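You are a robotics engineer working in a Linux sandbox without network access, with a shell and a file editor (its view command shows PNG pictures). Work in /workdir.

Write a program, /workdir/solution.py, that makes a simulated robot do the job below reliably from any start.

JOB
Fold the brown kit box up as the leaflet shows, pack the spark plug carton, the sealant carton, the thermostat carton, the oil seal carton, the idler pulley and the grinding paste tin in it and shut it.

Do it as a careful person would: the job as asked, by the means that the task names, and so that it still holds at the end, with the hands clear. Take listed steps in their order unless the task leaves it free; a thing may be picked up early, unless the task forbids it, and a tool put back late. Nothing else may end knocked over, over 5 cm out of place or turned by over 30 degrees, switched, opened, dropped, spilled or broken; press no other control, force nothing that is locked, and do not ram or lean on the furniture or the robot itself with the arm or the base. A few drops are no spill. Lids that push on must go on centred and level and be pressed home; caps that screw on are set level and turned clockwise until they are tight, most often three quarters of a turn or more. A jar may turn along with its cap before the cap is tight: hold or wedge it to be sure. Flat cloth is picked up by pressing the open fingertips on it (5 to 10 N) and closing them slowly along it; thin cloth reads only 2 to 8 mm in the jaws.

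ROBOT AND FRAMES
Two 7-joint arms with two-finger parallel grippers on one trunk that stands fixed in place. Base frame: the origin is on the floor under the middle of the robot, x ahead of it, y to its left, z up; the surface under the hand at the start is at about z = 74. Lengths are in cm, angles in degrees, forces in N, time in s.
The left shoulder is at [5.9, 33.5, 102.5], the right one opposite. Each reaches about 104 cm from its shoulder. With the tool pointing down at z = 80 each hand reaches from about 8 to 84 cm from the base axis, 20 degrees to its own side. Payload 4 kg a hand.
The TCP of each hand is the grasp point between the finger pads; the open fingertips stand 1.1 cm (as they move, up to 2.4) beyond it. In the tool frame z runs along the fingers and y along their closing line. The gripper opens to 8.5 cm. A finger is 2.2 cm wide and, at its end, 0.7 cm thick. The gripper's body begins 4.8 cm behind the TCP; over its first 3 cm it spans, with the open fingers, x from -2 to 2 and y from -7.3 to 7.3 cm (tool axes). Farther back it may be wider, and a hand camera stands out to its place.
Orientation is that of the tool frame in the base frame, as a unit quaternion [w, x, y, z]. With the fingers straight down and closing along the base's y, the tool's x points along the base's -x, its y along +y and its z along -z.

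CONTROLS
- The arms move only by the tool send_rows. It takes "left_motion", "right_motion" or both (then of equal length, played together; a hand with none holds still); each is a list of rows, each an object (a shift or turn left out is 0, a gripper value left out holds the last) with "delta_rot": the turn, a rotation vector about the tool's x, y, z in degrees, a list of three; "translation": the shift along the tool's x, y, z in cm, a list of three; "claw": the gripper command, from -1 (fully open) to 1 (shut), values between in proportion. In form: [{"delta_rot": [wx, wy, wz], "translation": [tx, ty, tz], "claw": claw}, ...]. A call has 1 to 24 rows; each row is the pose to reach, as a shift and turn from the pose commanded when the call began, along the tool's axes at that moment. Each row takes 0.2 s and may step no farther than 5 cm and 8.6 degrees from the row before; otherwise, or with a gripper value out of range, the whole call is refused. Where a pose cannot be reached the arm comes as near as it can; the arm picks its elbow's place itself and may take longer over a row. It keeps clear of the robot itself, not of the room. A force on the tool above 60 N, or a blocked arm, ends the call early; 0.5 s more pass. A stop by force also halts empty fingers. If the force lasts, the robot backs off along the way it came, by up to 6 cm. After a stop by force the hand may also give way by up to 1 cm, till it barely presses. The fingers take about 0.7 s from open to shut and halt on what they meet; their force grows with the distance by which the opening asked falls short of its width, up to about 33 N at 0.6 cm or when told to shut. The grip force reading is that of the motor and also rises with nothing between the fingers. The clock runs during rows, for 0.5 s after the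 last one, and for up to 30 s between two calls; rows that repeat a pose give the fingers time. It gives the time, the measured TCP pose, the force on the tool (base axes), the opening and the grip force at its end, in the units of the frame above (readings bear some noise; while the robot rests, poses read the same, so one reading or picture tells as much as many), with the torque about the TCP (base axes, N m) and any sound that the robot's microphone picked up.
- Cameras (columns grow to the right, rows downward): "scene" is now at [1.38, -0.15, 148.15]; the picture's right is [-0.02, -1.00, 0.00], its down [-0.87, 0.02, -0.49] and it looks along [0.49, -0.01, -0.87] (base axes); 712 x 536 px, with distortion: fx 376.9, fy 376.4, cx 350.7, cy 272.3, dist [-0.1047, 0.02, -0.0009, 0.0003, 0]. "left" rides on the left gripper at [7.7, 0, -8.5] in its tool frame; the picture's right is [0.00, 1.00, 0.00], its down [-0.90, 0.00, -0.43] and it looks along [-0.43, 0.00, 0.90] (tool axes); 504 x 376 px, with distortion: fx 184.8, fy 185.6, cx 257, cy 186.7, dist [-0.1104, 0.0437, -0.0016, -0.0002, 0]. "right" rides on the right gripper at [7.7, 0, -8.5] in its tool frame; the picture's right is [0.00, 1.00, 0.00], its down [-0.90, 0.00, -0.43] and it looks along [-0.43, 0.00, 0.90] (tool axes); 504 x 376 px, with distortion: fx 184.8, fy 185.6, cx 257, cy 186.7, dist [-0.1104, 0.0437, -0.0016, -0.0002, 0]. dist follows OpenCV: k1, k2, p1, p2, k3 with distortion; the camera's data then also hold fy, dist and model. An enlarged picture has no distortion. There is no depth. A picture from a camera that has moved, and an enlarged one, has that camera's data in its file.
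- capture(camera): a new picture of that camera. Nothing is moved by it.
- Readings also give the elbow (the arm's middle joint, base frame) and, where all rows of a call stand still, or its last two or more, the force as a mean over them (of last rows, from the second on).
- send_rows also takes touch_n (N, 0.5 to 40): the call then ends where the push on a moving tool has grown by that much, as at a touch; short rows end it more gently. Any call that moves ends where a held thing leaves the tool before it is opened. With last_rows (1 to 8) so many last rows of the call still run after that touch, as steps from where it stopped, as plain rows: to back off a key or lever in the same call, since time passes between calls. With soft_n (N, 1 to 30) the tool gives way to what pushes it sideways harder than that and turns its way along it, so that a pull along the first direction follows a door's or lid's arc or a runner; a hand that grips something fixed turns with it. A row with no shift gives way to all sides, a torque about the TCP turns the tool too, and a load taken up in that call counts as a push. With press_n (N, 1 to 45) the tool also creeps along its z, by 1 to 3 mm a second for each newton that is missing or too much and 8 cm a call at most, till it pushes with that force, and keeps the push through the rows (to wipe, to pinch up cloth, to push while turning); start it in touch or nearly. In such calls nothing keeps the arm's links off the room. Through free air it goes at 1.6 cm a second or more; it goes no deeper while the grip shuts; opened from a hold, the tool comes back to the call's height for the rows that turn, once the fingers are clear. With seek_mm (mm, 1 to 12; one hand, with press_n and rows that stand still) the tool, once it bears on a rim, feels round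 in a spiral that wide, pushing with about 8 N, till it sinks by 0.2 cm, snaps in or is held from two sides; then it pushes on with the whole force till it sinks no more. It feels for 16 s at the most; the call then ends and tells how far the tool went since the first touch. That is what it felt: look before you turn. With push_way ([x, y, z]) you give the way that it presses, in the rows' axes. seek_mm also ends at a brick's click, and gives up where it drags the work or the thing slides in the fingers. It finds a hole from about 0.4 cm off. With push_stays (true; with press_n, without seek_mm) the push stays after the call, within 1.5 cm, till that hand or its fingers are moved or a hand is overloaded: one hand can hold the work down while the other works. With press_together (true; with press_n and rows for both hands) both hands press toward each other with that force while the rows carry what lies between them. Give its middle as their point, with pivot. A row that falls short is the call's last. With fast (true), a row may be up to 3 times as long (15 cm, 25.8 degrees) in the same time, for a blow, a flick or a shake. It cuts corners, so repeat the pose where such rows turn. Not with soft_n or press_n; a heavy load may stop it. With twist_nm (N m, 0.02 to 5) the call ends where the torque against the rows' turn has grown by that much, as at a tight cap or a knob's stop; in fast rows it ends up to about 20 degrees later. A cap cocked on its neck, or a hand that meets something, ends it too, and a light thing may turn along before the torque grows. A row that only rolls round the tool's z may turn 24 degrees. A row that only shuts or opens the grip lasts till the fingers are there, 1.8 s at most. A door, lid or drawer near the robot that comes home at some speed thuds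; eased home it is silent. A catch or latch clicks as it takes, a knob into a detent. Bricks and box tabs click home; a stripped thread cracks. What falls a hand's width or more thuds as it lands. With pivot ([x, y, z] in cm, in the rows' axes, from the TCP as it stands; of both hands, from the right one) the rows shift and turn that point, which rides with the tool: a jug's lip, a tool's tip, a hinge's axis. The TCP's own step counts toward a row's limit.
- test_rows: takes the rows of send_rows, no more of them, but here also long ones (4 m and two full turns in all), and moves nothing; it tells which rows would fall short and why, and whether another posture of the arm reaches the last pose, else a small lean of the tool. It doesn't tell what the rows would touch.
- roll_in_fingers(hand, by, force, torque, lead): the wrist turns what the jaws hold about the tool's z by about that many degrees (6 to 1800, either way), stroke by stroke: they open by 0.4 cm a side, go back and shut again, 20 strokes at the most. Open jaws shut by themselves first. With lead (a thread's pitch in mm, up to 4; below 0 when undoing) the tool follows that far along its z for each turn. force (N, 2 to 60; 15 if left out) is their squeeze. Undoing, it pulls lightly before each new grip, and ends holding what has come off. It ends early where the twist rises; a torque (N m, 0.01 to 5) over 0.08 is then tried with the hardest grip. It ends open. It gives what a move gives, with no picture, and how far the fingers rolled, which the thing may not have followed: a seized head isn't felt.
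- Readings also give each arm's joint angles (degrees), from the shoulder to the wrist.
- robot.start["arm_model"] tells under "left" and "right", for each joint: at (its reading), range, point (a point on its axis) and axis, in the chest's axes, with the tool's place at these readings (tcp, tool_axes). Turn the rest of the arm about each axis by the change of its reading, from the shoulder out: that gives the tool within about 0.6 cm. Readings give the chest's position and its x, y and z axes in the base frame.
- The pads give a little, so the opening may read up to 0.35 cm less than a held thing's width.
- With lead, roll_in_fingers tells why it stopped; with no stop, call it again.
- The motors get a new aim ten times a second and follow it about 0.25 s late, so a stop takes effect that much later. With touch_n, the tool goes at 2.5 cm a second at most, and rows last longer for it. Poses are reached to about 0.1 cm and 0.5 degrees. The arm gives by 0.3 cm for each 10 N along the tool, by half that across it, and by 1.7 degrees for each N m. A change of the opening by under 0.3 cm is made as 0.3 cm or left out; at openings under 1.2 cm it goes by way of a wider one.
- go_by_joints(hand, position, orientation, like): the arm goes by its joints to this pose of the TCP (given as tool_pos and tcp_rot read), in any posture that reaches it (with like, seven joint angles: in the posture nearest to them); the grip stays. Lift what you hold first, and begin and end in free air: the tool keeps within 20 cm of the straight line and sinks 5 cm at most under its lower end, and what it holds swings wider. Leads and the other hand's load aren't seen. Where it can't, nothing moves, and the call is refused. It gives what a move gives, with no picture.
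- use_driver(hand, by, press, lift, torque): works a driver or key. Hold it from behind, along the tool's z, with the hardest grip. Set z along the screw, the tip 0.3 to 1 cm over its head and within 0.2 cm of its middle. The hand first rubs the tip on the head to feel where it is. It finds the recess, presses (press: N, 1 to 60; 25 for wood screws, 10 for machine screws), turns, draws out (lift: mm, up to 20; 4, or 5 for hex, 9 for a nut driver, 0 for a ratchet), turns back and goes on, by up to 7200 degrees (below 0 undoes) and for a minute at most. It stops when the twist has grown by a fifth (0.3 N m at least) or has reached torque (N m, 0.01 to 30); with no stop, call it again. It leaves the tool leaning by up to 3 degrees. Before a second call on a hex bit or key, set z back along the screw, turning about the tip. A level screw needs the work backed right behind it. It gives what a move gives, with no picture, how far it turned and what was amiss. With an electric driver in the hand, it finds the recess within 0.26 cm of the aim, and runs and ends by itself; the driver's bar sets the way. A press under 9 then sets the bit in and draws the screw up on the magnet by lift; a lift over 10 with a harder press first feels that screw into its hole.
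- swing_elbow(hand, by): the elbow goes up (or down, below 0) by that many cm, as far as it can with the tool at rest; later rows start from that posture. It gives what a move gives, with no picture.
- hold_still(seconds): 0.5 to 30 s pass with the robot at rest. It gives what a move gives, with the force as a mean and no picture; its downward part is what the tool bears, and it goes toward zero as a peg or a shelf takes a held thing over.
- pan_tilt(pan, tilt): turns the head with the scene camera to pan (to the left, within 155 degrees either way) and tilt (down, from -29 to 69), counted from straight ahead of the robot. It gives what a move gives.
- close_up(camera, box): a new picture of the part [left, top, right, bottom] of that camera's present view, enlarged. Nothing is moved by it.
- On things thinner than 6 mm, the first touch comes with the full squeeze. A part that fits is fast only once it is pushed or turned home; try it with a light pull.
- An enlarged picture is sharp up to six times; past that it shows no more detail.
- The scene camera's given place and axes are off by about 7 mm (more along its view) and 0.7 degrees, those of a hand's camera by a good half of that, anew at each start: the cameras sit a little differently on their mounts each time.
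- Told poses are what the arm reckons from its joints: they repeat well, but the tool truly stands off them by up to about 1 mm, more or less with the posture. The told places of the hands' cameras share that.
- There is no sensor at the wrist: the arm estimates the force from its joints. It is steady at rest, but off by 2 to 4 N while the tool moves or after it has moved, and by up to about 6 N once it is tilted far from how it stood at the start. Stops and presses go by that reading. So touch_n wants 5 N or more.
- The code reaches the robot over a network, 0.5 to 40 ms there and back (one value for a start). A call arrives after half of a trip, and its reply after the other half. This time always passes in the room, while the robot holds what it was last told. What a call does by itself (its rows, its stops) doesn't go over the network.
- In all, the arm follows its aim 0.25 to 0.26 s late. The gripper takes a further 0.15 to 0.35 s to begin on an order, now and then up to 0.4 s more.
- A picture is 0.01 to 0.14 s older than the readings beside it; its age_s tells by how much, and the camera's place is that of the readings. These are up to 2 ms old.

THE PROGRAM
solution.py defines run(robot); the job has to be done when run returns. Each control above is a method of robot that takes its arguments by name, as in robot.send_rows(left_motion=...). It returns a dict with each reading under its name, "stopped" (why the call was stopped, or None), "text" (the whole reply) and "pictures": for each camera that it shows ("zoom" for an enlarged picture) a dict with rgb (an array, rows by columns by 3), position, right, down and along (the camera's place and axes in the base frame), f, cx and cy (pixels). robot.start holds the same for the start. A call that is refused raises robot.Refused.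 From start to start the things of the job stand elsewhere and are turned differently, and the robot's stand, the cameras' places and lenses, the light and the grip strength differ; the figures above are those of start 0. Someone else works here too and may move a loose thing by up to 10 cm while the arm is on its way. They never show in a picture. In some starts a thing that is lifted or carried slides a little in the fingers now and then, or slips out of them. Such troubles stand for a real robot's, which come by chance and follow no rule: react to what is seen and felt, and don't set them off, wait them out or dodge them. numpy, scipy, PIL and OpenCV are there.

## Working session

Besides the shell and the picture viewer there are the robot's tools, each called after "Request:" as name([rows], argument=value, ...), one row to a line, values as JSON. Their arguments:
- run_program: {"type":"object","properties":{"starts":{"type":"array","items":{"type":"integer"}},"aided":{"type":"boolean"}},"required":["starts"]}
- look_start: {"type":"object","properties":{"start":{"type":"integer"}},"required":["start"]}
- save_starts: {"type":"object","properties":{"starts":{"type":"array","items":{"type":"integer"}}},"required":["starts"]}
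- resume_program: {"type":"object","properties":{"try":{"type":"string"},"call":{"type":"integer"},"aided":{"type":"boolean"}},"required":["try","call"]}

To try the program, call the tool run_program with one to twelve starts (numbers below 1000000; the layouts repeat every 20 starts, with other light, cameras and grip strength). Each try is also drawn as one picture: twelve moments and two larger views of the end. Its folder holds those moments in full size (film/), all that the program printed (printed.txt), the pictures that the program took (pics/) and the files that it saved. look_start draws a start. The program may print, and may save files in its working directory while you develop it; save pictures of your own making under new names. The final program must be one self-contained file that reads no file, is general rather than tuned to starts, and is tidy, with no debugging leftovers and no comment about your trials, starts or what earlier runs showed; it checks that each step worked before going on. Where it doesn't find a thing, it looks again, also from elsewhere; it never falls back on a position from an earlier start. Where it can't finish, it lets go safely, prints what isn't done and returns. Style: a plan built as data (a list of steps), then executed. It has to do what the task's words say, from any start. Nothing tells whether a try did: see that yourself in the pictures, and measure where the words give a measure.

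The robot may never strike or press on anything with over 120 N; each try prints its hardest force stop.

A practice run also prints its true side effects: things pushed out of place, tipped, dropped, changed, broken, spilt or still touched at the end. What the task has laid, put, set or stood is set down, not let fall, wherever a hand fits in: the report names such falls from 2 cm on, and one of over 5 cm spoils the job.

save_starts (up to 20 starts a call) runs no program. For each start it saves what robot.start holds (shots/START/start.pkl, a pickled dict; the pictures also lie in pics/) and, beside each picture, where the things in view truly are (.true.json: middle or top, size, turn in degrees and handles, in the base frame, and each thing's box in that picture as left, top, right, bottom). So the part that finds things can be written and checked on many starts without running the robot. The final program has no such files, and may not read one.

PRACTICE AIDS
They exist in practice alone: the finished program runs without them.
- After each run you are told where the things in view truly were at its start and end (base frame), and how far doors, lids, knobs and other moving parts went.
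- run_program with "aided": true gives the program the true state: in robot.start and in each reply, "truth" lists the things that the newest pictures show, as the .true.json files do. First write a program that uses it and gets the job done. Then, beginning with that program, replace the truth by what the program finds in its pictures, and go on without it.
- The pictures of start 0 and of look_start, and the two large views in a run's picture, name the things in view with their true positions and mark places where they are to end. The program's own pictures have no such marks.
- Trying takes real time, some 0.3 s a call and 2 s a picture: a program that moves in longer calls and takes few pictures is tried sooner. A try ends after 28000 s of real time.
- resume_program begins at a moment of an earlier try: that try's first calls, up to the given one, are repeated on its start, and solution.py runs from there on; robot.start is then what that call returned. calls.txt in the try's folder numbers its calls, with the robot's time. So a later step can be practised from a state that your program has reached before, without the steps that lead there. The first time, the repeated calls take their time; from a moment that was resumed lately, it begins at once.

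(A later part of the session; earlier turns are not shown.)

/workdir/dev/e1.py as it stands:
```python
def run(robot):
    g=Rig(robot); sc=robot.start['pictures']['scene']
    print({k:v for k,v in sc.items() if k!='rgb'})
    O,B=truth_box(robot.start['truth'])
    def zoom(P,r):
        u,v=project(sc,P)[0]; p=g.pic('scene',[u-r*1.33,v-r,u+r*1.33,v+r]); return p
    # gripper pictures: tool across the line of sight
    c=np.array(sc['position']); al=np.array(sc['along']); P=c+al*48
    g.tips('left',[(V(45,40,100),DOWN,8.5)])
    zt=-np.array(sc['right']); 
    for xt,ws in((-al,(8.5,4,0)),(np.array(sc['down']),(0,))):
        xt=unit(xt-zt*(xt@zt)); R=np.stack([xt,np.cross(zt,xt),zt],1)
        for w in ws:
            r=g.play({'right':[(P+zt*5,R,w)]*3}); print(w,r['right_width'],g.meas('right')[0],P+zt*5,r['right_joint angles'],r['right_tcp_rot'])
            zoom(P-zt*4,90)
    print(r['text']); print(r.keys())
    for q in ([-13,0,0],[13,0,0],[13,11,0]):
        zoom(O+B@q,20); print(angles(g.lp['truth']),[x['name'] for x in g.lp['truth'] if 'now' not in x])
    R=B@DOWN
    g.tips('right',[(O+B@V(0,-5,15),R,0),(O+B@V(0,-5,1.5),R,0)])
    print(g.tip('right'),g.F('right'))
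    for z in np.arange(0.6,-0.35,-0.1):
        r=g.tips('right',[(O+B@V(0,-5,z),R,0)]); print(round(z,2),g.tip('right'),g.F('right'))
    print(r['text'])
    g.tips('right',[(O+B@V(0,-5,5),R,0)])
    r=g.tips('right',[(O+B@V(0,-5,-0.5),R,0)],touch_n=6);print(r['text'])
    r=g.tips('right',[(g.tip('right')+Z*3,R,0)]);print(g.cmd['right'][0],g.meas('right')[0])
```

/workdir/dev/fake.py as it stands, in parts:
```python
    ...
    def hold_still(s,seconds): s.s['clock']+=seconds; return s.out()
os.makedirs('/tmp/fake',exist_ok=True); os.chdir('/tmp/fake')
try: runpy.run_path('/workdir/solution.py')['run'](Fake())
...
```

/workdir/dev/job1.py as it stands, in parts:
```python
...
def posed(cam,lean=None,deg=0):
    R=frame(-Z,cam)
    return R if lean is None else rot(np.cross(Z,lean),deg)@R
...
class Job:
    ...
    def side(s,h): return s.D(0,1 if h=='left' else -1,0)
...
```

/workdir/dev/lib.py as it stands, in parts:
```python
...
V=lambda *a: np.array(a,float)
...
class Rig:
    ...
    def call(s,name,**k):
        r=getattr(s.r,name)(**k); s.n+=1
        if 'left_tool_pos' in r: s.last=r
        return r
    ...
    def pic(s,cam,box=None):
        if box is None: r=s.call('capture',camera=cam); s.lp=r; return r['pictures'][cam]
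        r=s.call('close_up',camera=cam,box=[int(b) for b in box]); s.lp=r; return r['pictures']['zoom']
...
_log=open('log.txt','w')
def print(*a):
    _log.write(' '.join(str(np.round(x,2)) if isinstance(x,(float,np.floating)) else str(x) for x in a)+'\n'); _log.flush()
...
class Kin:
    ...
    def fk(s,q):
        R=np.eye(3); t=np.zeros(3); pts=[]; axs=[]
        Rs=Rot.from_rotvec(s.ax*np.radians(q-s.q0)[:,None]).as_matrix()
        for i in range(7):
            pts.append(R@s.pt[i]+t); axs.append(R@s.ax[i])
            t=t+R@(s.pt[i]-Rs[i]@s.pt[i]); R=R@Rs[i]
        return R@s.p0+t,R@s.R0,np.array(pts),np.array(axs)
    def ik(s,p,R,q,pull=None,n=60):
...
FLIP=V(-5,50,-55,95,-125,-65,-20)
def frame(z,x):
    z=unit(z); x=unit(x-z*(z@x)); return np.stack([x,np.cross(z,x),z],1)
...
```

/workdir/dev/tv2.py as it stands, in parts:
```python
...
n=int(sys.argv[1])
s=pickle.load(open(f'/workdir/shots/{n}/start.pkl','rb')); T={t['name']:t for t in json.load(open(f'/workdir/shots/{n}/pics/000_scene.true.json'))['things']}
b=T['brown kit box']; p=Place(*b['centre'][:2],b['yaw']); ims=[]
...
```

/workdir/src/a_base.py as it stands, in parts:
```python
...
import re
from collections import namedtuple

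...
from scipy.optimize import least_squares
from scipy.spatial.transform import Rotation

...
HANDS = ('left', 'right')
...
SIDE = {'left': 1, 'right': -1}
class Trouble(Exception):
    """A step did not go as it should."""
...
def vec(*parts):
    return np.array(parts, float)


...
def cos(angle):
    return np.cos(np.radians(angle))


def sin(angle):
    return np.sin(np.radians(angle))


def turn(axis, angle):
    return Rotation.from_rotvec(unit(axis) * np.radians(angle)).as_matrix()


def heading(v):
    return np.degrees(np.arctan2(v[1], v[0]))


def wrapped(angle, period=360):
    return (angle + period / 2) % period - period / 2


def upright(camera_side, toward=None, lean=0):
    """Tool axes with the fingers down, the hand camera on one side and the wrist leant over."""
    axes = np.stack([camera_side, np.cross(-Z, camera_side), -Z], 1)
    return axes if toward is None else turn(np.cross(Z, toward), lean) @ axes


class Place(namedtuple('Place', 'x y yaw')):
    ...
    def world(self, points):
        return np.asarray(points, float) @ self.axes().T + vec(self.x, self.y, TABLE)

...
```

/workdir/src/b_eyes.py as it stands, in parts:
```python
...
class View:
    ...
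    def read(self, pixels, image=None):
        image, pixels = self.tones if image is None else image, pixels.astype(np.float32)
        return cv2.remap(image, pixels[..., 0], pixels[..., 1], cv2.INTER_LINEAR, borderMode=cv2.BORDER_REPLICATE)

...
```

```bash
cd /workdir; df -h . | tail -1; du -sh runs; ls runs/057_start8/pics | head; for f in $(ls runs/057_start8/pics/*.json | head -3); do echo $f; cat $f | tr -d ' \n' | cut -c1-600; echo; done; python3 -c "
import cv2,glob
for f in sorted(glob.glob('runs/057_start8/pics/*.png'))[:3]: print(f,cv2.imread(f).shape)"; cat runs/057_start8/log.txt | cut -c1-200; head -c 1200 runs/057_start8/calls.txt; cat shots/8/pics/000_scene.true.json | tr -d ' \n' | cut -c1-1500
```

```text
/dev/vda        252G  1.8G   80G   3% /
333M	runs
054_scene.json
054_scene.png
055_zoom.json
055_zoom.png
runs/057_start8/pics/054_scene.json
{"position":[3.22,-0.0,149.98],"right":[-0.0053,-1.0,0.0003],"down":[-0.7115,0.0035,-0.7027],"along":[0.7027,-0.0039,-0.7115],"f":378.9,"cx":350.7,"cy":272.3,"fy":378.3,"dist":[-0.1047,0.02,-0.0009,0.0003,0],"model":"radial","age_s":0.101}

runs/057_start8/pics/055_zoom.json
{"position":[3.22,-0.0,149.98],"right":[-0.0052,-1.0,0.0003],"down":[-0.7115,0.0035,-0.7027],"along":[0.7027,-0.0039,-0.7115],"f":1410.9,"cx":104.4,"cy":62.2,"age_s":0.095}

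runs/057_start8/pics/054_scene.png (536, 712, 3)
runs/057_start8/pics/055_zoom.png (539, 712, 3)
1 104s near | wt=4 rfe=89 iw=64 fw=88 rs=88 ls=86 lfe=89 | [0. 0.] -13 t0 F[-2. -3.  2.] w3.17/0 tip[ 4.6 -7.5  5.9]
2 107s rolled | rfe=90 wt=24 iw=129 fw=90 rs=88 ls=87 lfe=90 | [0. 0.] -13 t0 F[-2. -3. 15.] w2.30/7 tip[ 4.7 -7.1  2.6]
  GAP 1.5 row 4 of 5
4 110s touch | rfe=90 iw=126 wt=31 fw=90 lfe=90 ls=87 rs=88 lbe=-41 | [0. 0.] -13 t0 F[-0. -0.  1.] w0.00/26 tip[-6.5 -7.9  6.2]
  GAP 1.5 row 0 of 2
5 110s 5.0 | rfe=90 iw=126 wt=32 fw=90 lfe=90 ls=87 rs=88 lbe=-41 | [0. 0.] -13 t1 F[-5.  3. 17.] w0.00/27 tip[-6.5 -8.   6.1]
  GAP 1.5 row 0 of 2
6 111s 4.2 | rfe=90 iw=125 wt=34 fw=90 lfe=90 ls=87 rs=88 lbe=-41 | [0. 0.] -13 t1 F[-7.  5. 28.] w0.00/23 tip[-6.5 -8.1  6. ]
  GAP 1.4 row 0 of 2
7 112s 3.5 | rfe=90 iw=124 wt=37 fw=90 lfe=90 ls=87 rs=88 lbe=-41 | [0. 0.] -13 t2 F[-8.  7. 36.] w0.00/22 tip[-6.5 -8.2  6. ]
  GAP 1.4 row 0 of 8
10 115s sq | rfe=90 iw=121 fw=90 wt=58 lfe=90 ls=88 rs=88 lbe=-41 bw=-2 | [ 0.  -0.1] -13 t1 F[ 1. -3.  2.] w0.96/33 tip[ 4.7 -7.9  1.7]
  GAP 1.4 row 0 of 5
11 116s open | rfe=90 iw=99 fw=89 wt=73 lfe=90 ls=88 rs=88 lbe=-41 bw=-2 | [ 0.  -0.1] -13 t2 F[-0. -5.  2.] w1.63/3 tip[ 4.7 -7.7  1.7]
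11 116s l | rfe=90 iw=99 fw=89 wt=73 lfe=90 ls=88 rs=88 lbe=-41 bw=-2 | [ 0.  -0.1] -13 t2 F[-8.  7. 32.] w0.00/23 tip[-6.4 -8.1  5.7]
  GAP 1.4 row 0 of 8
12 118s sq | rfe=90 iw=110 fw=90 wt=71 lfe=90 ls=88 rs=88 lbe=-41 bw=-1 | [ 0.  -0.1] -12 t1 F[ 2. -2.  1.] w0.96/30 tip[ 4.7 -7.9  1.7]
  GAP 1.4 row 0 of 5
  SOUND ['heard: click, click']
13 120s open | rfe=90 iw=95 fw=90 wt=84 lfe=90 ls=89 rs=89 lbe=-41 bw=-2 | [ 0.  -0.1] -12 t2 F[ 2. -5.  1.] w1.60/2 tip[ 4.6 -7.7  1.5]
13 120s l | rfe=90 iw=95 fw=90 wt=84 lfe=90 ls=89 rs=89 lbe=-41 bw=-2 | [ 0.  -0.1] -12 t2 F[-7.  7. 30.] w0.00/23 tip[-6.3 -8.   5.6]
  GAP 1.4 row 0 of 8
14 122s sq | rfe=90 iw=96 fw=90 wt=85 lfe=90 ls=89 rs=89 lbe=-41 | [ 0.  -0.1] -12 t0 F[-0. -4.  1.] w0.96/33 tip[ 4.5 -7.9  1.5]
  GAP 1.4 row 0 of 5
15 124s open | rfe=90 iw=94 fw=90 wt=85 lfe=90 ls=89 rs=89 lbe=-41 bw=-2 | [ 0.  -0.1] -12 t2 F[ 2. -4. -0.] w1.60/2 tip[ 4.5 -7.7  1.5]
15 124s l | rfe=90 iw=94 fw=90 wt=85 lfe=90 ls=89 rs=89 lbe=-41 bw=-2 | [ 0.  -0.1] -12 t2 F[-6.  6. 29.] w0.00/22 tip[-6.3 -8.1  5.6]
  GAP 2.3 row 0 of 4
16 125s off | rfe=90 iw=94 fw=90 wt=85 rs=89 ls=89 lbe=-41 lfe=90 | [0. 0.] -12 t0 F[ 1. -1.  1.] w0.00/26 tip[-6.  4.  9.]
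1 11.6 s go_by_joints
2 21.3 s go_by_joints
3 24.0 s send_rows
4 28.1 s send_rows
5 30.7 s send_rows
6 33.8 s send_rows
7 37.0 s send_rows
8 38.3 s send_rows
9 42.4 s send_rows
10 46.5 s send_rows
11 49.6 s send_rows
12 52.7 s send_rows
13 55.9 s send_rows
14 57.9 s send_rows
15 61.5 s send_rows
16 64.4 s send_rows
17 67.3 s send_rows
18 69.1 s send_rows
19 72.6 s send_rows
20 76.0 s send_rows
21 78.9 s send_rows
22 80.7 s send_rows
23 84.6 s send_rows
24 88.7 s send_rows
25 91.3 s send_rows
26 93.8 s send_rows
27 97.8 s send_rows
28 101.7 s send_rows
29 104.0 s send_rows
30 106.6 s send_rows
31 107.9 s send_rows
32 109.6 s send_rows
33 110.5 s send_rows
34 111.4 s send_rows
35 112.4 s send_rows
36 112.4 s capture
37 112.5 s close_up
38 114.6 s send_rows
39 116.1 s send_rows
40 118.4 s send_rows
41 119.9 s send_rows
42 122.0 s send_rows
43 123.6 s send_rows
44 124.9 s send_rows
{"time_s":0.0,"things":[{"name":"brownkitbox","centre":[57.3,-7.8,74.1],"size":[21.3,16.3,0.3],"yaw":-12.0,"tilt":0,"foot_top_z":[74.0,74.3],"box":[336,294,414,374]},{"name":"sparkplugcarton","centre":[50.3,32.0,75.2],"size":[8.8,4.6,2.4],"yaw":-80.0,"tilt":0,"foot_top_z":[74.0,76.4],"box":[190,338,232,366]},{"name":"brownkitboxinside","top":[57.3,-7.6,74.3],"size":[18.6,12.6],"yaw":-12.0},{"name":"sealantcarton","centre":[82.1,26.1,75.1],"size":[11.8,2.8,2.2],"yaw":116.0,"tilt":0,"foot_top_z":[74.0,76.2],"box":[236,247,278,270]},{"name":"thermostatcarton","centre":[42.3,-30.4,75.4],"size":[5.4,5.4,2.8],"yaw":-28.0,"tilt":0,"foot_top_z":[74.0,76.8],"box":[467,363,498,399]},{"name":"oilsealcarton","centre":[47.0,-42.9,74.9],"size":[4.8,4.8,1.8],"yaw":136.0,"tilt":0,"foot_top_z":[74.0,75.8],"box":[514,348,544,377]},{"name":"idlerpulley","centre":[72.9,-37.5,75.2],"size":[5.2,5.2,2.4],"yaw":147.0,"tilt":0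,"foot_top_z":[74.0,76.4],"box":[471,272,491,291]},{"name":"grindingpastetin","centre":[60.2,37.0,75.2],"size":[4.6,4.4,2.5],"yaw":-136.0,"tilt":0,"foot_top_z":[74.0,76.5],"box":[191,308,211,328]},{"name":"brownkitboxinnerwall","centre":[53.8,-24.1,74.1],"handles":[[53.4,-25.9,74.1]],"moves":"turns","axis":[-0.98,0.21,0.0],"pivot":[54.3,-21.6,74.1],"now":-0.0,"shut_open":[90.0,0.0],"box":[432,307,457,380]},{"name":"brownkitboxwalltop","centre":[54.4,-21.3,74.1],"moves":"turns","axis":[-0.98,0.21,0.0],"pivot":[54.5,-20.9,74.1],"now":-0.0,"shut_open":[90.0,0.0],"box":[429,307,437,
```

```bash
cd /workdir; sed -i 's/^from scipy.spatial.transform import Rotation/from scipy.spatial import cKDTree\nfrom scipy.spatial.transform import Rotation/' src/a_base.py
cat > src/c_arms.py <<'E'

# ---------------------------------------------------------------- the arms

SHOULDERS = {hand: vec(5.9, 33.5 * SIDE[hand], 102.5) for hand in HANDS}
SHUT, WIDE = 0.0, 8.5
WRIST = 31.0


def tip_reach(width):
    """How far the fingertips stand beyond the TCP at this opening."""
    return np.sqrt(5.7 ** 2 - (3.7 - (WIDE - width) / 2) ** 2) - 3.235


class Pose(namedtuple('Pose', 'tcp axes width')):
    """A hand's TCP, its tool axes and its opening."""

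    def tip(self):
        return self.tcp + self.axes[:, 2] * tip_reach(self.width)

    def wrist(self):
        return self.tcp - self.axes[:, 2] * WRIST

    def shifted(self, by):
        return self._replace(tcp=self.tcp + by)

    def opened(self, width):
        return self._replace(width=width)

    def turned(self, axis, angle):
        return tip_at(self.tip(), turn(axis, angle) @ self.axes, self.width)

    def placed(self, frame):
        return Pose(frame.world(self.tcp), frame.axes() @ self.axes, self.width)

    def body(self):
        return self.tcp + hand_points(round(self.width * 2) / 2) @ self.axes.T


def tip_at(tip, axes, width=SHUT):
    return Pose(np.asarray(tip, float) - axes[:, 2] * tip_reach(width), axes, width)


class Block(namedtuple('Block', 'origin axes low high')):
    """Something that the hands keep clear of."""

    def gap(self, points):
        local = (points - self.origin) @ self.axes
        beyond = np.maximum(np.subtract(self.low, local), local - self.high)
        return np.min(np.linalg.norm(np.maximum(beyond, 0), axis=-1) + np.minimum(beyond.max(-1), 0))


@lru_cache(maxsize=None)
def hand_pieces(width):
    """Points that fill a gripper, its camera and its wrist, piece by piece, in the tool frame."""
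    def piece(*spans):
        steps = [np.linspace(a, b, max(2, int(abs(b - a) / 1.2) + 1)) for a, b in spans]
        return np.stack(np.meshgrid(*steps), -1).reshape(-1, 3)

    def column(radius, start, end):
        return np.array([(radius * cos(a), radius * sin(a), z)
                         for a in range(0, 360, 20) for z in np.arange(start, end, -1.2)])

    tip, share = tip_reach(width), width / WIDE
    pieces = [piece((-5.8, 0), (-2.2, 2.2), (-11.6, -7.8)), piece((2, 9.5), (-1.8, 1.8), (-10.3, -6.7)),
              piece((0, 7.5), (-4.7, 4.7), (-17.1, -13.6)), column(3.75, -8.6, -13.6), column(4.6, -13.6, -35.6),
              piece((-1.95, 1.95), (-6.1 - 1.2 * share, 6.1 + 1.2 * share), (-8.1, -6.1)),
              piece((-1.95, 1.95), (-4.5 - 2.5 * share, 4.5 + 2.5 * share), (-5.1, -4.4))]
    for s in (-1, 1):
        pieces += [piece((-1.1, 1.1), (s * width / 2, s * (width / 2 + 1.25)), (tip - 3.8, tip)),
                   piece((-1.35, 1.35), (s * width / 2, s * (2.9 + 3.3 * share)), (-3.6, -2.4))]
    return pieces


@lru_cache(maxsize=None)
def hand_points(width):
    return np.concatenate(hand_pieces(width))


def attitude(hand, axes):
    """A hand's lean as a level rotation vector, and its camera's bearing from the arm's own side."""
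    axis = np.cross(-Z, axes[:, 2])
    lean = axis * np.arccos(np.clip(-axes[2, 2], -1, 1)) / max(np.linalg.norm(axis), 1e-9)
    bearing = heading(Rotation.from_rotvec(-lean).apply(axes[:, 0]))
    return np.r_[np.degrees(lean[:2]), wrapped(bearing - 90 * SIDE[hand])]


def between(hand, start, end, count):
    """Even steps from one pose to another; the camera swings by way of the arm's own side."""
    first, last = attitude(hand, start.axes), attitude(hand, end.axes)
    poses = []
    for share in np.arange(1, count + 1) / count:
        lean_x, lean_y, bearing = first + (last - first) * share
        axes = turn(Z, bearing) @ upright(Y * SIDE[hand])
        axes = Rotation.from_rotvec(np.radians([lean_x, lean_y, 0])).as_matrix() @ axes
        poses.append(Pose(start.tcp + (end.tcp - start.tcp) * share, axes, end.width))
    return poses


class Arms:
    """The robot's controls, with paths given as lists of poses."""

    def __init__(self, robot):
        self.robot, self.now = robot, robot.start
        self.aims = {hand: self.measured(hand) for hand in HANDS}
        self.leaflet = None
        self.clicks = 0

    def call(self, control, **arguments):
        try:
            reply = getattr(self.robot, control)(**arguments)
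        except self.robot.Refused as refusal:
            raise Trouble(f'{control} was refused: {refusal}') from refusal
        if 'left_tool_pos' in reply:
            self.now = reply
        self.clicks += sum(line.count('click') for line in re.findall(r'heard:.*', reply['text']))
        return reply

    def measured(self, hand):
        w, x, y, z = self.now[hand + '_tcp_rot']
        width = float(np.clip(self.now[hand + '_width'], SHUT, WIDE))
        return Pose(vec(*self.now[hand + '_tool_pos']), Rotation.from_quat([x, y, z, w]).as_matrix(), width)

    def force(self, hand):
        return vec(*self.now[hand + '_ft_force'])

    def settle(self, *hands):
        """Count further moves of these hands from where they truly stand."""
        for hand in hands:
            self.aims[hand] = self.measured(hand).opened(self.aims[hand].width)

    def eased(self, hand, pose):
        """The pose, leant about its fingertips no more than the reach and the leaflet ask for."""
        for lean in sorted(range(-40, 41), key=abs):
            trial = pose.turned(Y, lean) if lean else pose
            if 26 < np.linalg.norm(trial.wrist() - SHOULDERS[hand]) < 71.5:
                if self.leaflet is None or self.leaflet.gap(trial.body()) > 0.6:
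                    return trial
        raise Trouble(f'the {hand} hand cannot get to {pose.tip().round(1)}')

    def spread(self, paths, step, swing):
        """Rows for paths that are played together; a shorter path waits at its end."""
        rows, last = {hand: [] for hand in paths}, dict(self.aims)
        for i in range(max(map(len, paths.values()))):
            keys = {hand: path[min(i, len(path) - 1)] for hand, path in paths.items()}
            count = 1
            for hand, key in keys.items():
                change = attitude(hand, key.axes) - attitude(hand, last[hand].axes)
                count = max(count, np.linalg.norm(key.tcp - last[hand].tcp) / step,
                            (np.hypot(*change[:2]) + abs(change[2])) / swing)
            for hand, key in keys.items():
                rows[hand] += between(hand, last[hand], key, int(np.ceil(count - 1e-6)))
            last.update(keys)
        return rows

    def keep_apart(self, rows):
        def gap(left, right):
            if np.linalg.norm(left.tcp - right.tcp) > 45:
                return np.inf
            return cKDTree(left.body()).query(right.body(), distance_upper_bound=3)[0].min()

        least = min(0.9, gap(*(self.aims[hand] for hand in HANDS)) - 0.1)
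        for poses in zip(*(rows.get(hand) or repeat(self.aims[hand]) for hand in HANDS)):
            if gap(*poses) < least:
                raise Trouble('the hands would meet')

    def move(self, paths, step=4.5, carrying=False, **options):
        rows = {hand: [self.eased(hand, pose) for pose in poses]
                for hand, poses in self.spread(paths, step, 8.0).items()}
        rows = self.spread(rows, 4.95, 8.55)
        self.keep_apart(rows)
        total = len(next(iter(rows.values())))
        for batch in np.array_split(np.arange(total), -(-total // 24)):
            before = dict(self.aims)
            stop = self.send({hand: [poses[i] for i in batch] for hand, poses in rows.items()}, options)
            if stop and (carrying or 'held thing' not in stop):
                raise Trouble(stop)
            if stop:
                done = batch[0] + min(int(re.search(r'row (\d+)', stop).group(1)), len(batch)) - 1
                rest = {hand: rows[hand][done:] if hand in rows else [before[hand]] for hand in HANDS}
                return self.move(rest, 4.95, **options)

    def send(self, rows, options):
        """One call of rows. Gives why it was stopped, if it was."""
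        motions = {}
        for hand, poses in rows.items():
            tcp, axes, _ = self.aims[hand]
            motions[hand + '_motion'] = [
                {'translation': ((pose.tcp - tcp) @ axes).tolist(),
                 'delta_rot': np.degrees(Rotation.from_matrix(axes.T @ pose.axes).as_rotvec()).tolist(),
                 'claw': float(np.clip(1 - 2 * pose.width / WIDE, -1, 1))} for pose in poses]
        reply = self.call('send_rows', **motions, **options)
        self.aims.update({hand: poses[-1] for hand, poses in rows.items()})
        stop = reply['stopped'] or ('a pose was out of reach' if re.search('short|reach', reply['text']) else None)
        if stop:
            self.settle(*HANDS)
        return stop
E
sed -i 's/^from collections import namedtuple/from collections import namedtuple\nfrom functools import lru_cache\nfrom itertools import repeat/' src/a_base.py
cat > dev/home.py <<'E'
import pickle,os
os.makedirs('/tmp/fake',exist_ok=True); os.chdir('/tmp/fake')
src=open('/workdir/dev/lib.py').read().replace("def print(","def _print(")
exec(src)
st=pickle.load(open('/workdir/shots/0/start.pkl','rb'))
for h,s in(('left',1),('right',-1)):
    K=Kin(st,h)
    for p in((38,42*s,100),(34,46*s,100),(30,50*s,100)):
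        q,e=K.ik(V(*p),posed(V(0,s,0)),FLIP,pull=FLIP,n=200); print(h,p,q.round(),e,K.fk(q)[2][3].round())
for n in range(20):
    st=pickle.load(open(f'/workdir/shots/{n}/start.pkl','rb')); print(n,st['left_tool_pos'],st['right_tool_pos'],np.round(st['left_tcp_rot'],2),np.round(st['right_tcp_rot'],2),st['head pan, tilt'],round(st['pictures']['scene']['f']))
E
python3 dev/home.py
```

```text
Traceback (most recent call last):
  File "/workdir/dev/home.py", line 9, in <module>
    q,e=K.ik(V(*p),posed(V(0,s,0)),FLIP,pull=FLIP,n=200); print(h,p,q.round(),e,K.fk(q)[2][3].round())
                   ^^^^^
NameError: name 'posed' is not defined
```

```bash
cd /workdir; sed -i 's/posed(V(0,s,0))/frame(-Z,V(0,s,0))/' dev/home.py; python3 dev/home.py
```

```text
left (38, 42, 100) [ -67.   57. -112.  107. -128.  -98.   41.] 0.0025958506789483084 [ 18.  66. 126.]
left (34, 46, 100) [ -75.   62. -120.  111. -128. -104.   42.] 0.0028282284104570216 [ 14.  69. 123.]
left (30, 50, 100) [ -82.   67. -126.  113. -128. -110.   44.] 7.012236031611828e-07 [ 10.  71. 120.]
right (38, -42, 100) [ -67.   57. -112.  107. -128.  -98.   41.] 0.002597495662464094 [ 18. -66. 126.]
right (34, -46, 100) [ -75.   62. -120.  111. -128. -104.   42.] 0.002829757684600575 [ 14. -69. 123.]
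right (30, -50, 100) [ -82.   67. -126.  113. -128. -110.   44.] 7.015887124408587e-07 [ 10. -71. 120.]
0 [51.31, 17.77, 99.57] [50.17, -20.89, 104.2] [0. 0. 1. 0.] [ 0. -0.  1.  0.] [-1.2, 60.7] 377
1 [43.65, 14.49, 105.04] [49.9, -33.52, 98.34] [0. 0. 1. 0.] [0. 0. 1. 0.] [-6.7, 55.4] 380
2 [51.54, 17.24, 97.2] [44.72, -30.95, 104.54] [ 0.  0.  1. -0.] [0. 0. 1. 0.] [-6.4, 68.8] 335
3 [45.35, 7.73, 106.22] [47.99, -40.37, 102.86] [0. 0. 1. 0.] [0. 0. 1. 0.] [-8.1, 54.3] 402
4 [45.61, 5.96, 102.32] [51.4, -45.89, 105.2] [0. 0. 1. 0.] [0. 0. 1. 0.] [-20.0, 50.8] 330
5 [45.74, 4.33, 100.4] [44.57, -31.14, 106.98] [ 0. -0.  1.  0.] [ 0. -0.  1.  0.] [-13.1, 58.4] 409
6 [56.94, 8.04, 97.28] [30.61, -73.67, 97.49] [-0. -0.  1.  0.] [0. 0. 1. 0.] [-18.9, 42.8] 349
7 [49.88, 21.57, 105.19] [51.79, -16.49, 100.24] [0. 0. 1. 0.] [0. 0. 1. 0.] [8.5, 53.3] 416
8 [50.65, 19.69, 104.6] [54.12, -31.72, 97.79] [0. 0. 1. 0.] [0. 0. 1. 0.] [-0.3, 45.4] 379
9 [45.84, 3.68, 99.17] [44.82, -30.83, 106.57] [ 0. -0.  1.  0.] [0. 0. 1. 0.] [-9.2, 50.7] 423
10 [51.62, 16.86, 101.6] [47.33, -26.72, 102.5] [0. 0. 1. 0.] [0. 0. 1. 0.] [-1.6, 58.4] 387
11 [52.61, 13.53, 97.45] [45.02, -30.36, 103.0] [0. 0. 1. 0.] [0. 0. 1. 0.] [-3.7, 54.4] 359
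12 [48.79, 23.95, 98.48] [49.2, -23.19, 105.52] [ 0. -0.  1.  0.] [0. 0. 1. 0.] [8.0, 64.6] 402
13 [52.01, 15.62, 103.73] [47.63, -35.71, 99.67] [0. 0. 1. 0.] [ 0. -0.  1.  0.] [-10.1, 60.0] 334
14 [52.57, 13.81, 102.87] [56.23, -39.49, 99.04] [0. 0. 1. 0.] [0. 0. 1. 0.] [-2.5, 52.0] 342
15 [52.14, 15.01, 97.49] [50.53, -31.57, 100.12] [-0.  0.  1.  0.] [0. 0. 1. 0.] [-6.1, 44.8] 380
16 [53.19, 11.09, 99.96] [44.93, -30.55, 107.51] [ 0. -0.  1.  0.] [0. 0. 1. 0.] [-5.2, 52.9] 417
17 [50.51, 20.01, 104.35] [51.16, -18.34, 98.79] [ 0. -0.  1.  0.] [0. 0. 1. 0.] [3.7, 56.6] 414
18 [45.61, 5.7, 100.88] [45.53, -29.68, 106.16] [-0. -0.  1.  0.] [0. 0. 1. 0.] [-15.0, 49.1] 404
19 [37.64, 0.57, 98.41] [41.82, -43.82, 107.7] [ 0. -0.  1.  0.] [0. 0. 1. 0.] [-10.9, 53.8] 393
```

```bash
cd /workdir; sed -i 's/for p in((38,42\*s,100),(34,46\*s,100),(30,50\*s,100))/for p in((36,28*s,104),(38,24*s,104),(26,40*s,104))/; /^for n in range(20)/,$d' dev/home.py; python3 dev/home.py; python3 - <<'E'
import cv2,glob
print(glob.glob('/workdir/runs/053_start8/pics/*'))
E
```

```text
left (36, 28, 104) [ -48.   50. -115.  106. -136.  -98.   19.] 0.0021893042941760637 [ 26.  57. 130.]
left (38, 24, 104) [ -41.   46. -108.  102. -137.  -94.   20.] 0.0019636585865957603 [ 28.  54. 132.]
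left (26, 40, 104) [ -66.   63. -141.  117. -142. -114.   14.] 0.002898158959843599 [ 20.  68. 122.]
right (36, -28, 104) [ -48.   50. -115.  106. -136.  -98.   19.] 0.002191459818737472 [ 26. -57. 130.]
right (38, -24, 104) [ -41.   46. -108.  102. -137.  -94.   20.] 0.001965944907169967 [ 28. -54. 132.]
right (26, -40, 104) [ -66.   63. -141.  118. -142. -114.   14.] 0.0029002032890628584 [ 20. -68. 122.]
['/workdir/runs/053_start8/pics/173_scene.json', '/workdir/runs/053_start8/pics/179_scene.json', '/workdir/runs/053_start8/pics/180_zoom.json', '/workdir/runs/053_start8/pics/150_scene.json', '/workdir/runs/053_start8/pics/161_scene.png', '/workdir/runs/053_start8/pics/167_scene.json', '/workdir/runs/053_start8/pics/150_scene.png', '/workdir/runs/053_start8/pics/178_scene.png', '/workdir/runs/053_start8/pics/161_scene.json', '/workdir/runs/053_start8/pics/179_scene.png', '/workdir/runs/053_start8/pics/156_scene.png', '/workdir/runs/053_start8/pics/173_scene.png', '/workdir/runs/053_start8/pics/178_scene.json', '/workdir/runs/053_start8/pics/167_scene.png', '/workdir/runs/053_start8/pics/180_zoom.png', '/workdir/runs/053_start8/pics/156_scene.json']
```

```bash
cd /workdir; for r in 044 051 052 053; do echo $r; cat runs/${r}_*/log.txt | grep -v GAP | cut -c1-170 | tail -${N:-22}; sed -n '/^def run/,$p' runs/${r}_start8/solution.py | cut -c1-200 | head -12; done 2>&1 | head -150
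```

```text
044
2 89s up | iw=43 wt=15 rs=89 ls=86 rfe=87 lfe=87 | [0.1 0.4] -13 t0 F[ -1. -12.   9.] w0.00/26 tip[  0.1 -17.    4.4]
3 91s arc | iw=58 wt=15 fw=2 rs=89 ls=86 lfe=87 rfe=87 | [0.2 0.5] -13 t0 F[-0. -6.  1.] w0.00/27 tip[ -0.  -16.3   3.2]
4 94s stand | iw=65 wt=4 lfe=87 rfe=87 rs=89 ls=86 | [0.2 0.5] -13 t0 F[ 1. -1.  2.] w6.05/0 tip[ -0.  -15.    3.2]
5 98s up | iw=27 wt=1 fw=80 lfe=88 rfe=89 rs=88 ls=86 | [0.2 0.3] -13 t0 F[-0. -5. -4.] w0.29/28 tip[-0.  -8.   8.9]
6 102s back | iw=52 wt=4 fw=39 rs=88 ls=86 lfe=87 rfe=87 | [0.2 0.3] -13 t0 F[-1. -0.  1.] w4.99/0 tip[ -0.  -15.7   5.5]
7 104s near | wt=4 iw=64 fw=88 lfe=89 rfe=89 rs=88 ls=86 | [0. 0.] -13 t0 F[-1. -3.  2.] w3.20/1 tip[ 0.  -7.5  5.9]
  stopped 8 stopped in row 6 (right hand): the held thing left the tool; the commanded pose is now the measured one
10 108s rolled | iw=126 wt=38 fw=90 rfe=90 lfe=90 ls=87 rs=88 | [-0.   0.1] -13 t0 F[ 0.  1. 12.] w1.79/7 tip[ 0.1 -7.2  2.1]
  stopped 11 stopped in row 4 (right hand): the held thing left the tool; the commanded pose is now the measured one
13 112s tilt | iw=122 fw=90 wt=48 lfe=90 bw=2 rfe=90 rs=88 ls=88 | [-1.2 -0.4] -18 t2 F[ 2. -4. -3.] w1.54/5 tip[-1.9 -7.7  2.8]
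14 113s 2.0 | iw=123 fw=90 wt=49 lfe=90 rfe=90 rs=88 ls=88 | [-1.2 -0.3] -18 t0 F[ 1. -4.  2.] w1.57/6 tip[-1.9 -7.7  2.1]
15 114s 1.2 | iw=122 fw=90 wt=50 lfe=90 rfe=90 rs=89 ls=88 | [-1.2 -0.2] -18 t0 F[ 0. -4.  9.] w1.54/5 tip[-1.9 -7.7  1.7]
16 115s 0.4 | iw=121 fw=90 wt=52 lfe=90 rfe=90 rs=89 ls=88 | [-1.2 -0.2] -18 t0 F[-2. -6. 23.] w1.54/6 tip[-1.9 -7.7  1.6]
19 118s sq | iw=121 fw=90 wt=59 lfe=90 rfe=90 rs=89 ls=88 | [-1.4  0.1] -16 t0 F[-2. -3. 21.] w0.96/33 tip[-1.9 -7.7  1.5]
20 119s open | fw=91 iw=94 wt=71 lfe=90 rfe=91 rs=89 ls=88 | [-1.4  0.6] -15 t0 F[ 1. -9. 19.] w3.04/0 tip[-1.9 -6.9  1.4]
21 121s off | rs=89 ls=89 rbe=-39 iw=70 lbe=-41 rfe=87 fw=52 | [-1.1 -0.1] -14 t0 F[-1. -1.  0.] w3.04/0 tip[  0.  -22.   14.1]
def run(robot):
    j=Job(robot); g=j.g; g.w['right']=4.2
    j.front(); j.fit(); j.roll()
051
6 222s over | llw=162 rlw=87 lf=40 rbe=88 lbe=88 rs=91 | [0.1 0.1] -7 t0 F[1. 1. 3.] w0.00/26 tip[-7.4 22.8  1.2]
7 223s rest | rlw=87 llw=95 lf=40 rbe=88 lbe=88 rs=91 | [0.1 0.1] -7 t0 F[ 0.  1. -1.] w0.00/26 tip[-12.4  22.9   6.2]
11 234s over | rlw=162 llw=95 lf=40 lbe=88 rbe=88 ls=90 | [0. 0.] -7 t0 F[ 1. -1.  3.] w0.00/26 tip[ 7.5 22.8  1.3]
12 236s rest | llw=95 rlw=95 lf=40 lbe=88 rbe=88 ls=90 | [0. 0.] -7 t0 F[ 1.  1. -1.] w0.00/26 tip[12.4 22.8  6.2]
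15 247s lid up | llw=89 iw=93 bw=70 rs=91 fw=90 wt=86 rbe=89 lid=-8 | [0.1 0.1] -7 t0 F[ 5.  4. -9.] w0.29/28 tip[-10.2  11.9  13.5]
17 255s free | lf=40 iw=93 rs=91 fw=90 wt=86 rbe=88 lid=-1 bw=22 | [0.2 0.2] -7 t0 F[1. 0. 1.] w0.00/27 tip[ 0.  27.8  4.1]
20 259s lid 90 | lf=40 lid=8 bw=87 iw=93 rs=91 fw=90 wt=86 rbe=90 | [0.2 0.2] -7 t0 F[ 0.  0. -1.] w0.00/27 tip[-0.1  7.9 17.8]
21 262s lid rest | lf=40 iw=93 rs=91 fw=90 wt=86 rbe=88 bw=42 | [0.2 0.2] -7 t0 F[ 0. -0.  0.] w0.00/27 tip[-0.  22.  10.5]
22 266s hold | wt=86 lf=40 fw=90 iw=93 lfe=90 llw=89 rlw=95 | [-0.1 -0.3] -7 t0 F[-4. -1. 16.] w0.00/27 tip[-0.1 -7.4  6. ]
23 269s up | wt=86 fw=90 lid=43 iw=93 lf=40 lfe=90 rlw=95 llw=89 | [-0.1 -0.3] -7 t0 F[2. 0. 1.] w0.00/26 tip[ 0.   0.2 13.6]
24 270s clear | lid=21 wt=86 lf=40 iw=93 fw=90 lfe=90 llw=89 rlw=95 | [ -0.1 -12.8] -9 t0 F[-1.  0. -1.] w0.00/26 tip[ -0.  -14.    6.8]
25 272s low | lid=25 wt=86 iw=93 fw=90 bw=67 lf=40 llw=89 lfe=90 | [ -0.1 -13. ] -9 t0 F[-0.  1.  0.] w0.00/27 tip[-0.1 -2.  10.2]
27 274s tuck | lid=25 bw=67 lf=40 lbe=88 llw=89 rbe=89 rlw=95 wt=86 | [ -0.1 -13. ] -9 t0 F[-2. -1.  0.] w0.00/26 tip[ 0.  -6.5  8. ]
29 276s in | lid=25 bw=70 lbe=88 rbe=89 llw=89 rlw=95 ls=90 wt=86 | [ -0.  -13.1] -9 t0 F[1. 1. 0.] w0.00/26 tip[-0.1 -2.7  8.2]
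29 276s in | lid=25 bw=70 lbe=88 rbe=89 llw=89 rlw=95 ls=90 wt=86 | [ -0.  -13.1] -9 t0 F[-1.  0.  1.] w0.00/26 tip[-0.  -6.9  6. ]
30 277s away | lid=25 wt=86 iw=93 bw=70 fw=90 llw=89 lbe=88 lfe=90 | [ -0.  -13.1] -9 t0 F[-1.  0.  0.] w0.00/27 tip[ -0.  -15.1   8.8]
32 281s home | bw=73 lid=26 wt=86 iw=93 fw=90 lbe=89 rbe=89 lfe=90 | [  0.  -13.5] -10 t0 F[0. 1. 1.] w0.00/27 tip[-0.1 -3.   5.6]
33 283s off | lid=24 wt=86 lf=40 iw=93 llw=89 fw=90 lfe=90 ls=90 | [  0.7 -15. ] -16 t0 F[ 1.  0. -1.] w0.00/27 tip[-0.2 -3.  14. ]
def run(robot):
    s=j=Job(robot); g=j.g
    g.tips('left',[(s.W(0,32,7),s.leaning(0),0)])
    for sx in(-1,1):
        j.fold('left',sx*10.2,23,(sx,0),4.5,170,(-4*sx,21.5),'',wait=3.6,again=True); j.fit()
    j.raise_lid(); j.fit(); j.shut()
052
12 285s down S | wt=86 rs=91 rbe=88 iw=94 fw=90 rlw=95 bw=31 lbe=88 | [0. 0.] -6 t0 F[ 1.  0. -3.] w4.61/33 tip[ 3.8  0.7 20.8]
  TEXT clock: 286.3 left_tool_pos: [61.3, -8.5, 96.95] left_tcp_rot: [0.003, 0.739, 0.674, 0.001] left_ft_force: [0.3, 0.3, -3.2] left_wrist_torque: [-0.05, 0.13, 0.09] l
13 286s set S | wt=86 rs=91 rbe=88 iw=94 fw=90 rlw=95 bw=31 lbe=88 | [0. 0.] -6 t0 F[ 0.  0. -3.] w4.61/33 tip[ 3.9  0.7 20.8]
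  TEXT clock: 287.7 left_tool_pos: [61.2, -8.43, 97.83] left_tcp_rot: [0.006, 0.739, 0.674, 0.004] left_ft_force: [0.0, -0.4, -1.7] left_wrist_torque: [0.02, 0.01, 0.08] 
  SOUND ['heard: thud']
('spark', array([3.8, 0.8, 1.5]), 0)
16 293s grip P | wt=86 rs=91 rbe=88 iw=94 fw=90 rlw=95 bw=31 lbe=88 | [0. 0.] -6 t0 F[-2.  0.  2.] w5.18/32 tip[ 18.4 -27.    0.5]
  TEXT clock: 296.1 left_tool_pos: [61.19, -8.47, 97.81] left_tcp_rot: [0.006, 0.739, 0.674, 0.004] left_ft_force: [0.7, 0.7, -1.2] left_wrist_torque: [-0.06, 0.09, 0.07]
17 296s down P | wt=86 iw=94 fw=90 rs=91 rbe=88 rlw=95 bw=31 lbe=88 | [0. 0.] -6 t0 F[ 1. -0. -3.] w5.18/32 tip[ 7.4 -8.3 20.5]
18 300s set P | wt=86 rs=91 rbe=88 iw=94 fw=90 rlw=95 bw=31 lbe=88 | [0. 0.] -6 t0 F[-1. -0. -1.] w5.92/0 tip[13.2 -7.3 20.3]
  TEXT clock: 301.8 left_tool_pos: [61.18, -8.45, 97.8] left_tcp_rot: [0.006, 0.739, 0.674, 0.004] left_ft_force: [0.5, 0.6, -1.0] left_wrist_torque: [-0.03, 0.06, 0.1] l
('spark', array([3.8, 0.8, 1.5]), 0)
  TEXT clock: 303.2 left_tool_pos: [61.94, -7.93, 97.75] left_tcp_rot: [0.01, 0.733, 0.68, 0.001] left_ft_force: [0.8, 0.3, -0.4] left_wrist_torque: [-0.06, 0.12, 0.06] l
21 303s grip L | wt=86 rs=91 rbe=88 iw=94 rlw=95 fw=90 bw=31 | [0. 0.] -6 t0 F[ 1.  0. -0.] w5.38/0 tip[ 4.5  1.3 21.7]
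  TEXT clock: 304.6 left_tool_pos: [61.77, -7.75, 98.66] left_tcp_rot: [0.012, 0.732, 0.681, 0.003] left_ft_force: [0.4, 0.0, 0.1] left_wrist_torque: [-0.06, 0.0, 0.11] l
22 305s down L | wt=86 rs=91 rbe=88 iw=94 rlw=95 fw=90 bw=31 | [0. 0.] -6 t0 F[0. 0. 0.] w0.00/22 tip[ 4.3  1.5 22.2]
  TEXT clock: 306.0 left_tool_pos: [62.68, -6.94, 98.62] left_tcp_rot: [0.015, 0.732, 0.681, 0.004] left_ft_force: [0.1, 0.4, -0.1] left_wrist_torque: [-0.08, -0.07, 0.07
23 306s set L | wt=86 rs=91 rbe=88 rlw=95 iw=94 fw=90 bw=31 | [0. 0.] -6 t0 F[ 0.  0. -0.] w0.00/22 tip[ 5.1  2.4 22.2]
  TEXT clock: 307.3 left_tool_pos: [62.53, -6.86, 99.48] left_tcp_rot: [0.018, 0.733, 0.68, 0.005] left_ft_force: [0.8, 0.7, -0.5] left_wrist_torque: [-0.04, 0.11, 0.02] 
('spark', array([3.8, 0.8, 1.5]), 0)
  stopped 26 stopped in row 9 (left hand): the arm was blocked (hand on the other a
26 310s grip T | wt=86 rbe=88 rs=91 iw=94 fw=90 bw=31 rlw=95 lbe=88 | [0. 0.] -6 t0 F[1. 3. 3.] w8.00/0 tip[ 0.7 -6.2 16.2]
def run(robot):
    s=j=Job(robot); g=j.g
    g.tips('left',[(s.W(0,26,12),s.leaning(40),0),(s.W(0,28,24),s.leaning(0),0)])
    R=posed(s.side('right'))
    g.tips('right',[s.lifted('right',5),(s.W(4,0,4),R,0),(s.W(6,0,1.3),R,0)])
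    for x in(7.6,8.0,8.4,8.8,9.2,9.6): s.go('right',[(s.W(x,0,1.3),R,0)],x)
    g.tips('right',[(s.W(5,0,1.3),R,0),(s.W(5,0,20),R,0),(s.W(0,-24,20),R,0)]); s.fit()
    g.pic('scene'); s.T=g.lp['truth']
    s.T=s.T+[dict(name='sealant carton',centre=[82.1,26.1,75.1],yaw=116.0),dict(name='grinding paste tin',centre=[60.2,37,75],yaw=0),dict(name='spark plug carton',centre=[50.3,32,75],yaw=-80),dict(nam
    pack(s,'S','left','x',[(4.5,-1),(6.3,-2.3)])
    pack(s,'P','right','x',[(0.3,3.9),(1.5,4.75),(6.1,4.75)])
    pack(s,'L','left','y',[(-2.6,3.5),(-3.4,4.5),(-3.4,5.8)],off=-1.2)
053
19 306s down P | bw=31 lf=40 lbe=88 rbe=88 ls=90 iw=93 wt=86 rs=91 | [0. 0.] -7 t0 F[ 0.  0. -1.] w5.15/32 tip[-0.6  4.   1.5]
20 310s set P | rbe=88 rs=91 bw=31 lf=40 lbe=88 iw=93 wt=86 fw=90 | [0. 0.] -7 t0 F[-0.  0.  0.] w5.92/0 tip[5.  4.8 1.5]
('spark', array([ 5.2, -2.4,  1.5]), 0) ('idler', array([5. , 4.6, 1.5]), 0)
lean 18
lean 14
lean 12
lean 12
23 318s grip L | wt=86 fw=90 iw=93 rlw=95 lf=40 rs=91 ls=90 | [0. 0.] -7 t0 F[1. 0. 1.] w2.94/33 tip[23.2 36.6  1.1]
lean 14
lean 18
24 324s down L | lbe=88 bw=31 ls=90 rbe=88 iw=93 wt=86 fw=90 rs=91 | [0. 0.] -7 t0 F[ 1.  1. -1.] w2.94/33 tip[-1.9  3.5  1.9]
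25 326s set L | bw=31 lbe=88 rbe=88 ls=90 iw=93 wt=86 rs=91 | [0. 0.] -7 t0 F[ 0.  1. -0.] w3.52/0 tip[-2.   5.8  1.7]
('spark', array([ 5.2, -2.4,  1.5]), 0) ('seala', array([-4. ,  5.9,  1.4]), 0) ('idler', array([5. , 4.6, 1.5]), 0)
29 336s grip T | lf=40 llw=89 rlw=95 fw=90 wt=86 iw=93 ls=90 | [0. 0.] -7 t0 F[-1. -0. -2.] w5.41/33 tip[-11.  -22.8   1. ]
30 339s down T | ls=90 lf=40 iw=93 wt=86 fw=90 lbe=88 bw=31 | [0. 0.] -7 t0 F[ 0. -1. -0.] w5.41/33 tip[-5.5 -1.   1.5]
31 342s set T | ls=90 lf=40 iw=93 lbe=88 fw=90 wt=86 bw=31 | [0. 0.] -7 t0 F[ 1. -1. -0.] w6.11/0 tip[-7.  -1.5  1.4]
('spark', array([ 5.2, -2.4,  1.5]), 0) ('seala', array([-4. ,  5.9,  1.4]), 0) ('therm', array([-7. , -1.6,  1.7]), 0) ('idler', array([5. , 4.6, 1.5]), 0)
34 350s grip G | wt=86 fw=90 iw=93 lf=40 rs=91 ls=90 llw=89 | [0. 0.] -7 t0 F[-0.  1. -0.] w4.45/32 tip[-1.3 46.4  0.9]
35 354s down G | iw=93 wt=86 fw=90 ls=90 rs=91 lbe=88 bw=31 rbe=88 | [0. 0.] -7 t0 F[ 1.  0. -1.] w4.45/32 tip[-0.6 -1.4  1.5]
36 357s set G | iw=93 wt=86 fw=90 ls=90 rs=91 lbe=88 bw=31 rbe=88 | [0. 0.] -7 t0 F[ 2.  1. -0.] w5.31/0 tip[-0.6 -2.   1.5]
('spark', array([ 5.2, -2.4,  1.5]), 0) ('seala', array([-4. ,  5.9,  1.4]), 0) ('therm', array([-7. , -1.6,  1.7]), 0) ('idler', array([5. , 4.6, 1.5]), 0) ('grind', arr
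  TEXT ['right hand out of reach, approached as far as the arm can: row 11 (row 11: joint 5, 7 at its end (1 is at the shoulder); short by 0.2 cm and 3.0 degrees)']
def run(robot):
    s=j=Job(robot); g=j.g
    g.tips('left',[(s.W(0,26,12),s.leaning(40),0),(s.W(0,28,24),s.leaning(0),0)])
    R=posed(s.side('right'))
    g.tips('right',[s.lifted('right',5)]*3); g.sync('right')
    for sx,z in((-1,2.0),(1,3.0),(-1,4.0),(1,4.8)):
        s.go('right',[(s.W(sx*6,0,z),R,0)]+[(s.W(sx*x,0,z),R,0) for x in(7,8,8.5,9,9.5,10,10)],z); g.tips('right',[(s.W(sx*6,0,z),R,0)]); s.fit()
    g.tips('right',[(s.W(0,0,9),R,0),(s.W(0,-24,12),R,0)]); s.fit()
    g.pic('scene'); s.T=g.lp['truth']
    s.T=s.T+[dict(name='sealant carton',centre=[82.1,26.1,75.1],yaw=116.0),dict(name='grinding paste tin',centre=[60.2,37,75],yaw=0),dict(name='spark plug carton',centre=[50.3,32,75],yaw=-80),dict(nam
    pack(s,'S','left','x',[(4.0,-1),(5.3,-2.3)])
    pack(s,'P','right','x',[(-0.5,3.9),(0.5,4.75),(5.0,4.75)])
```

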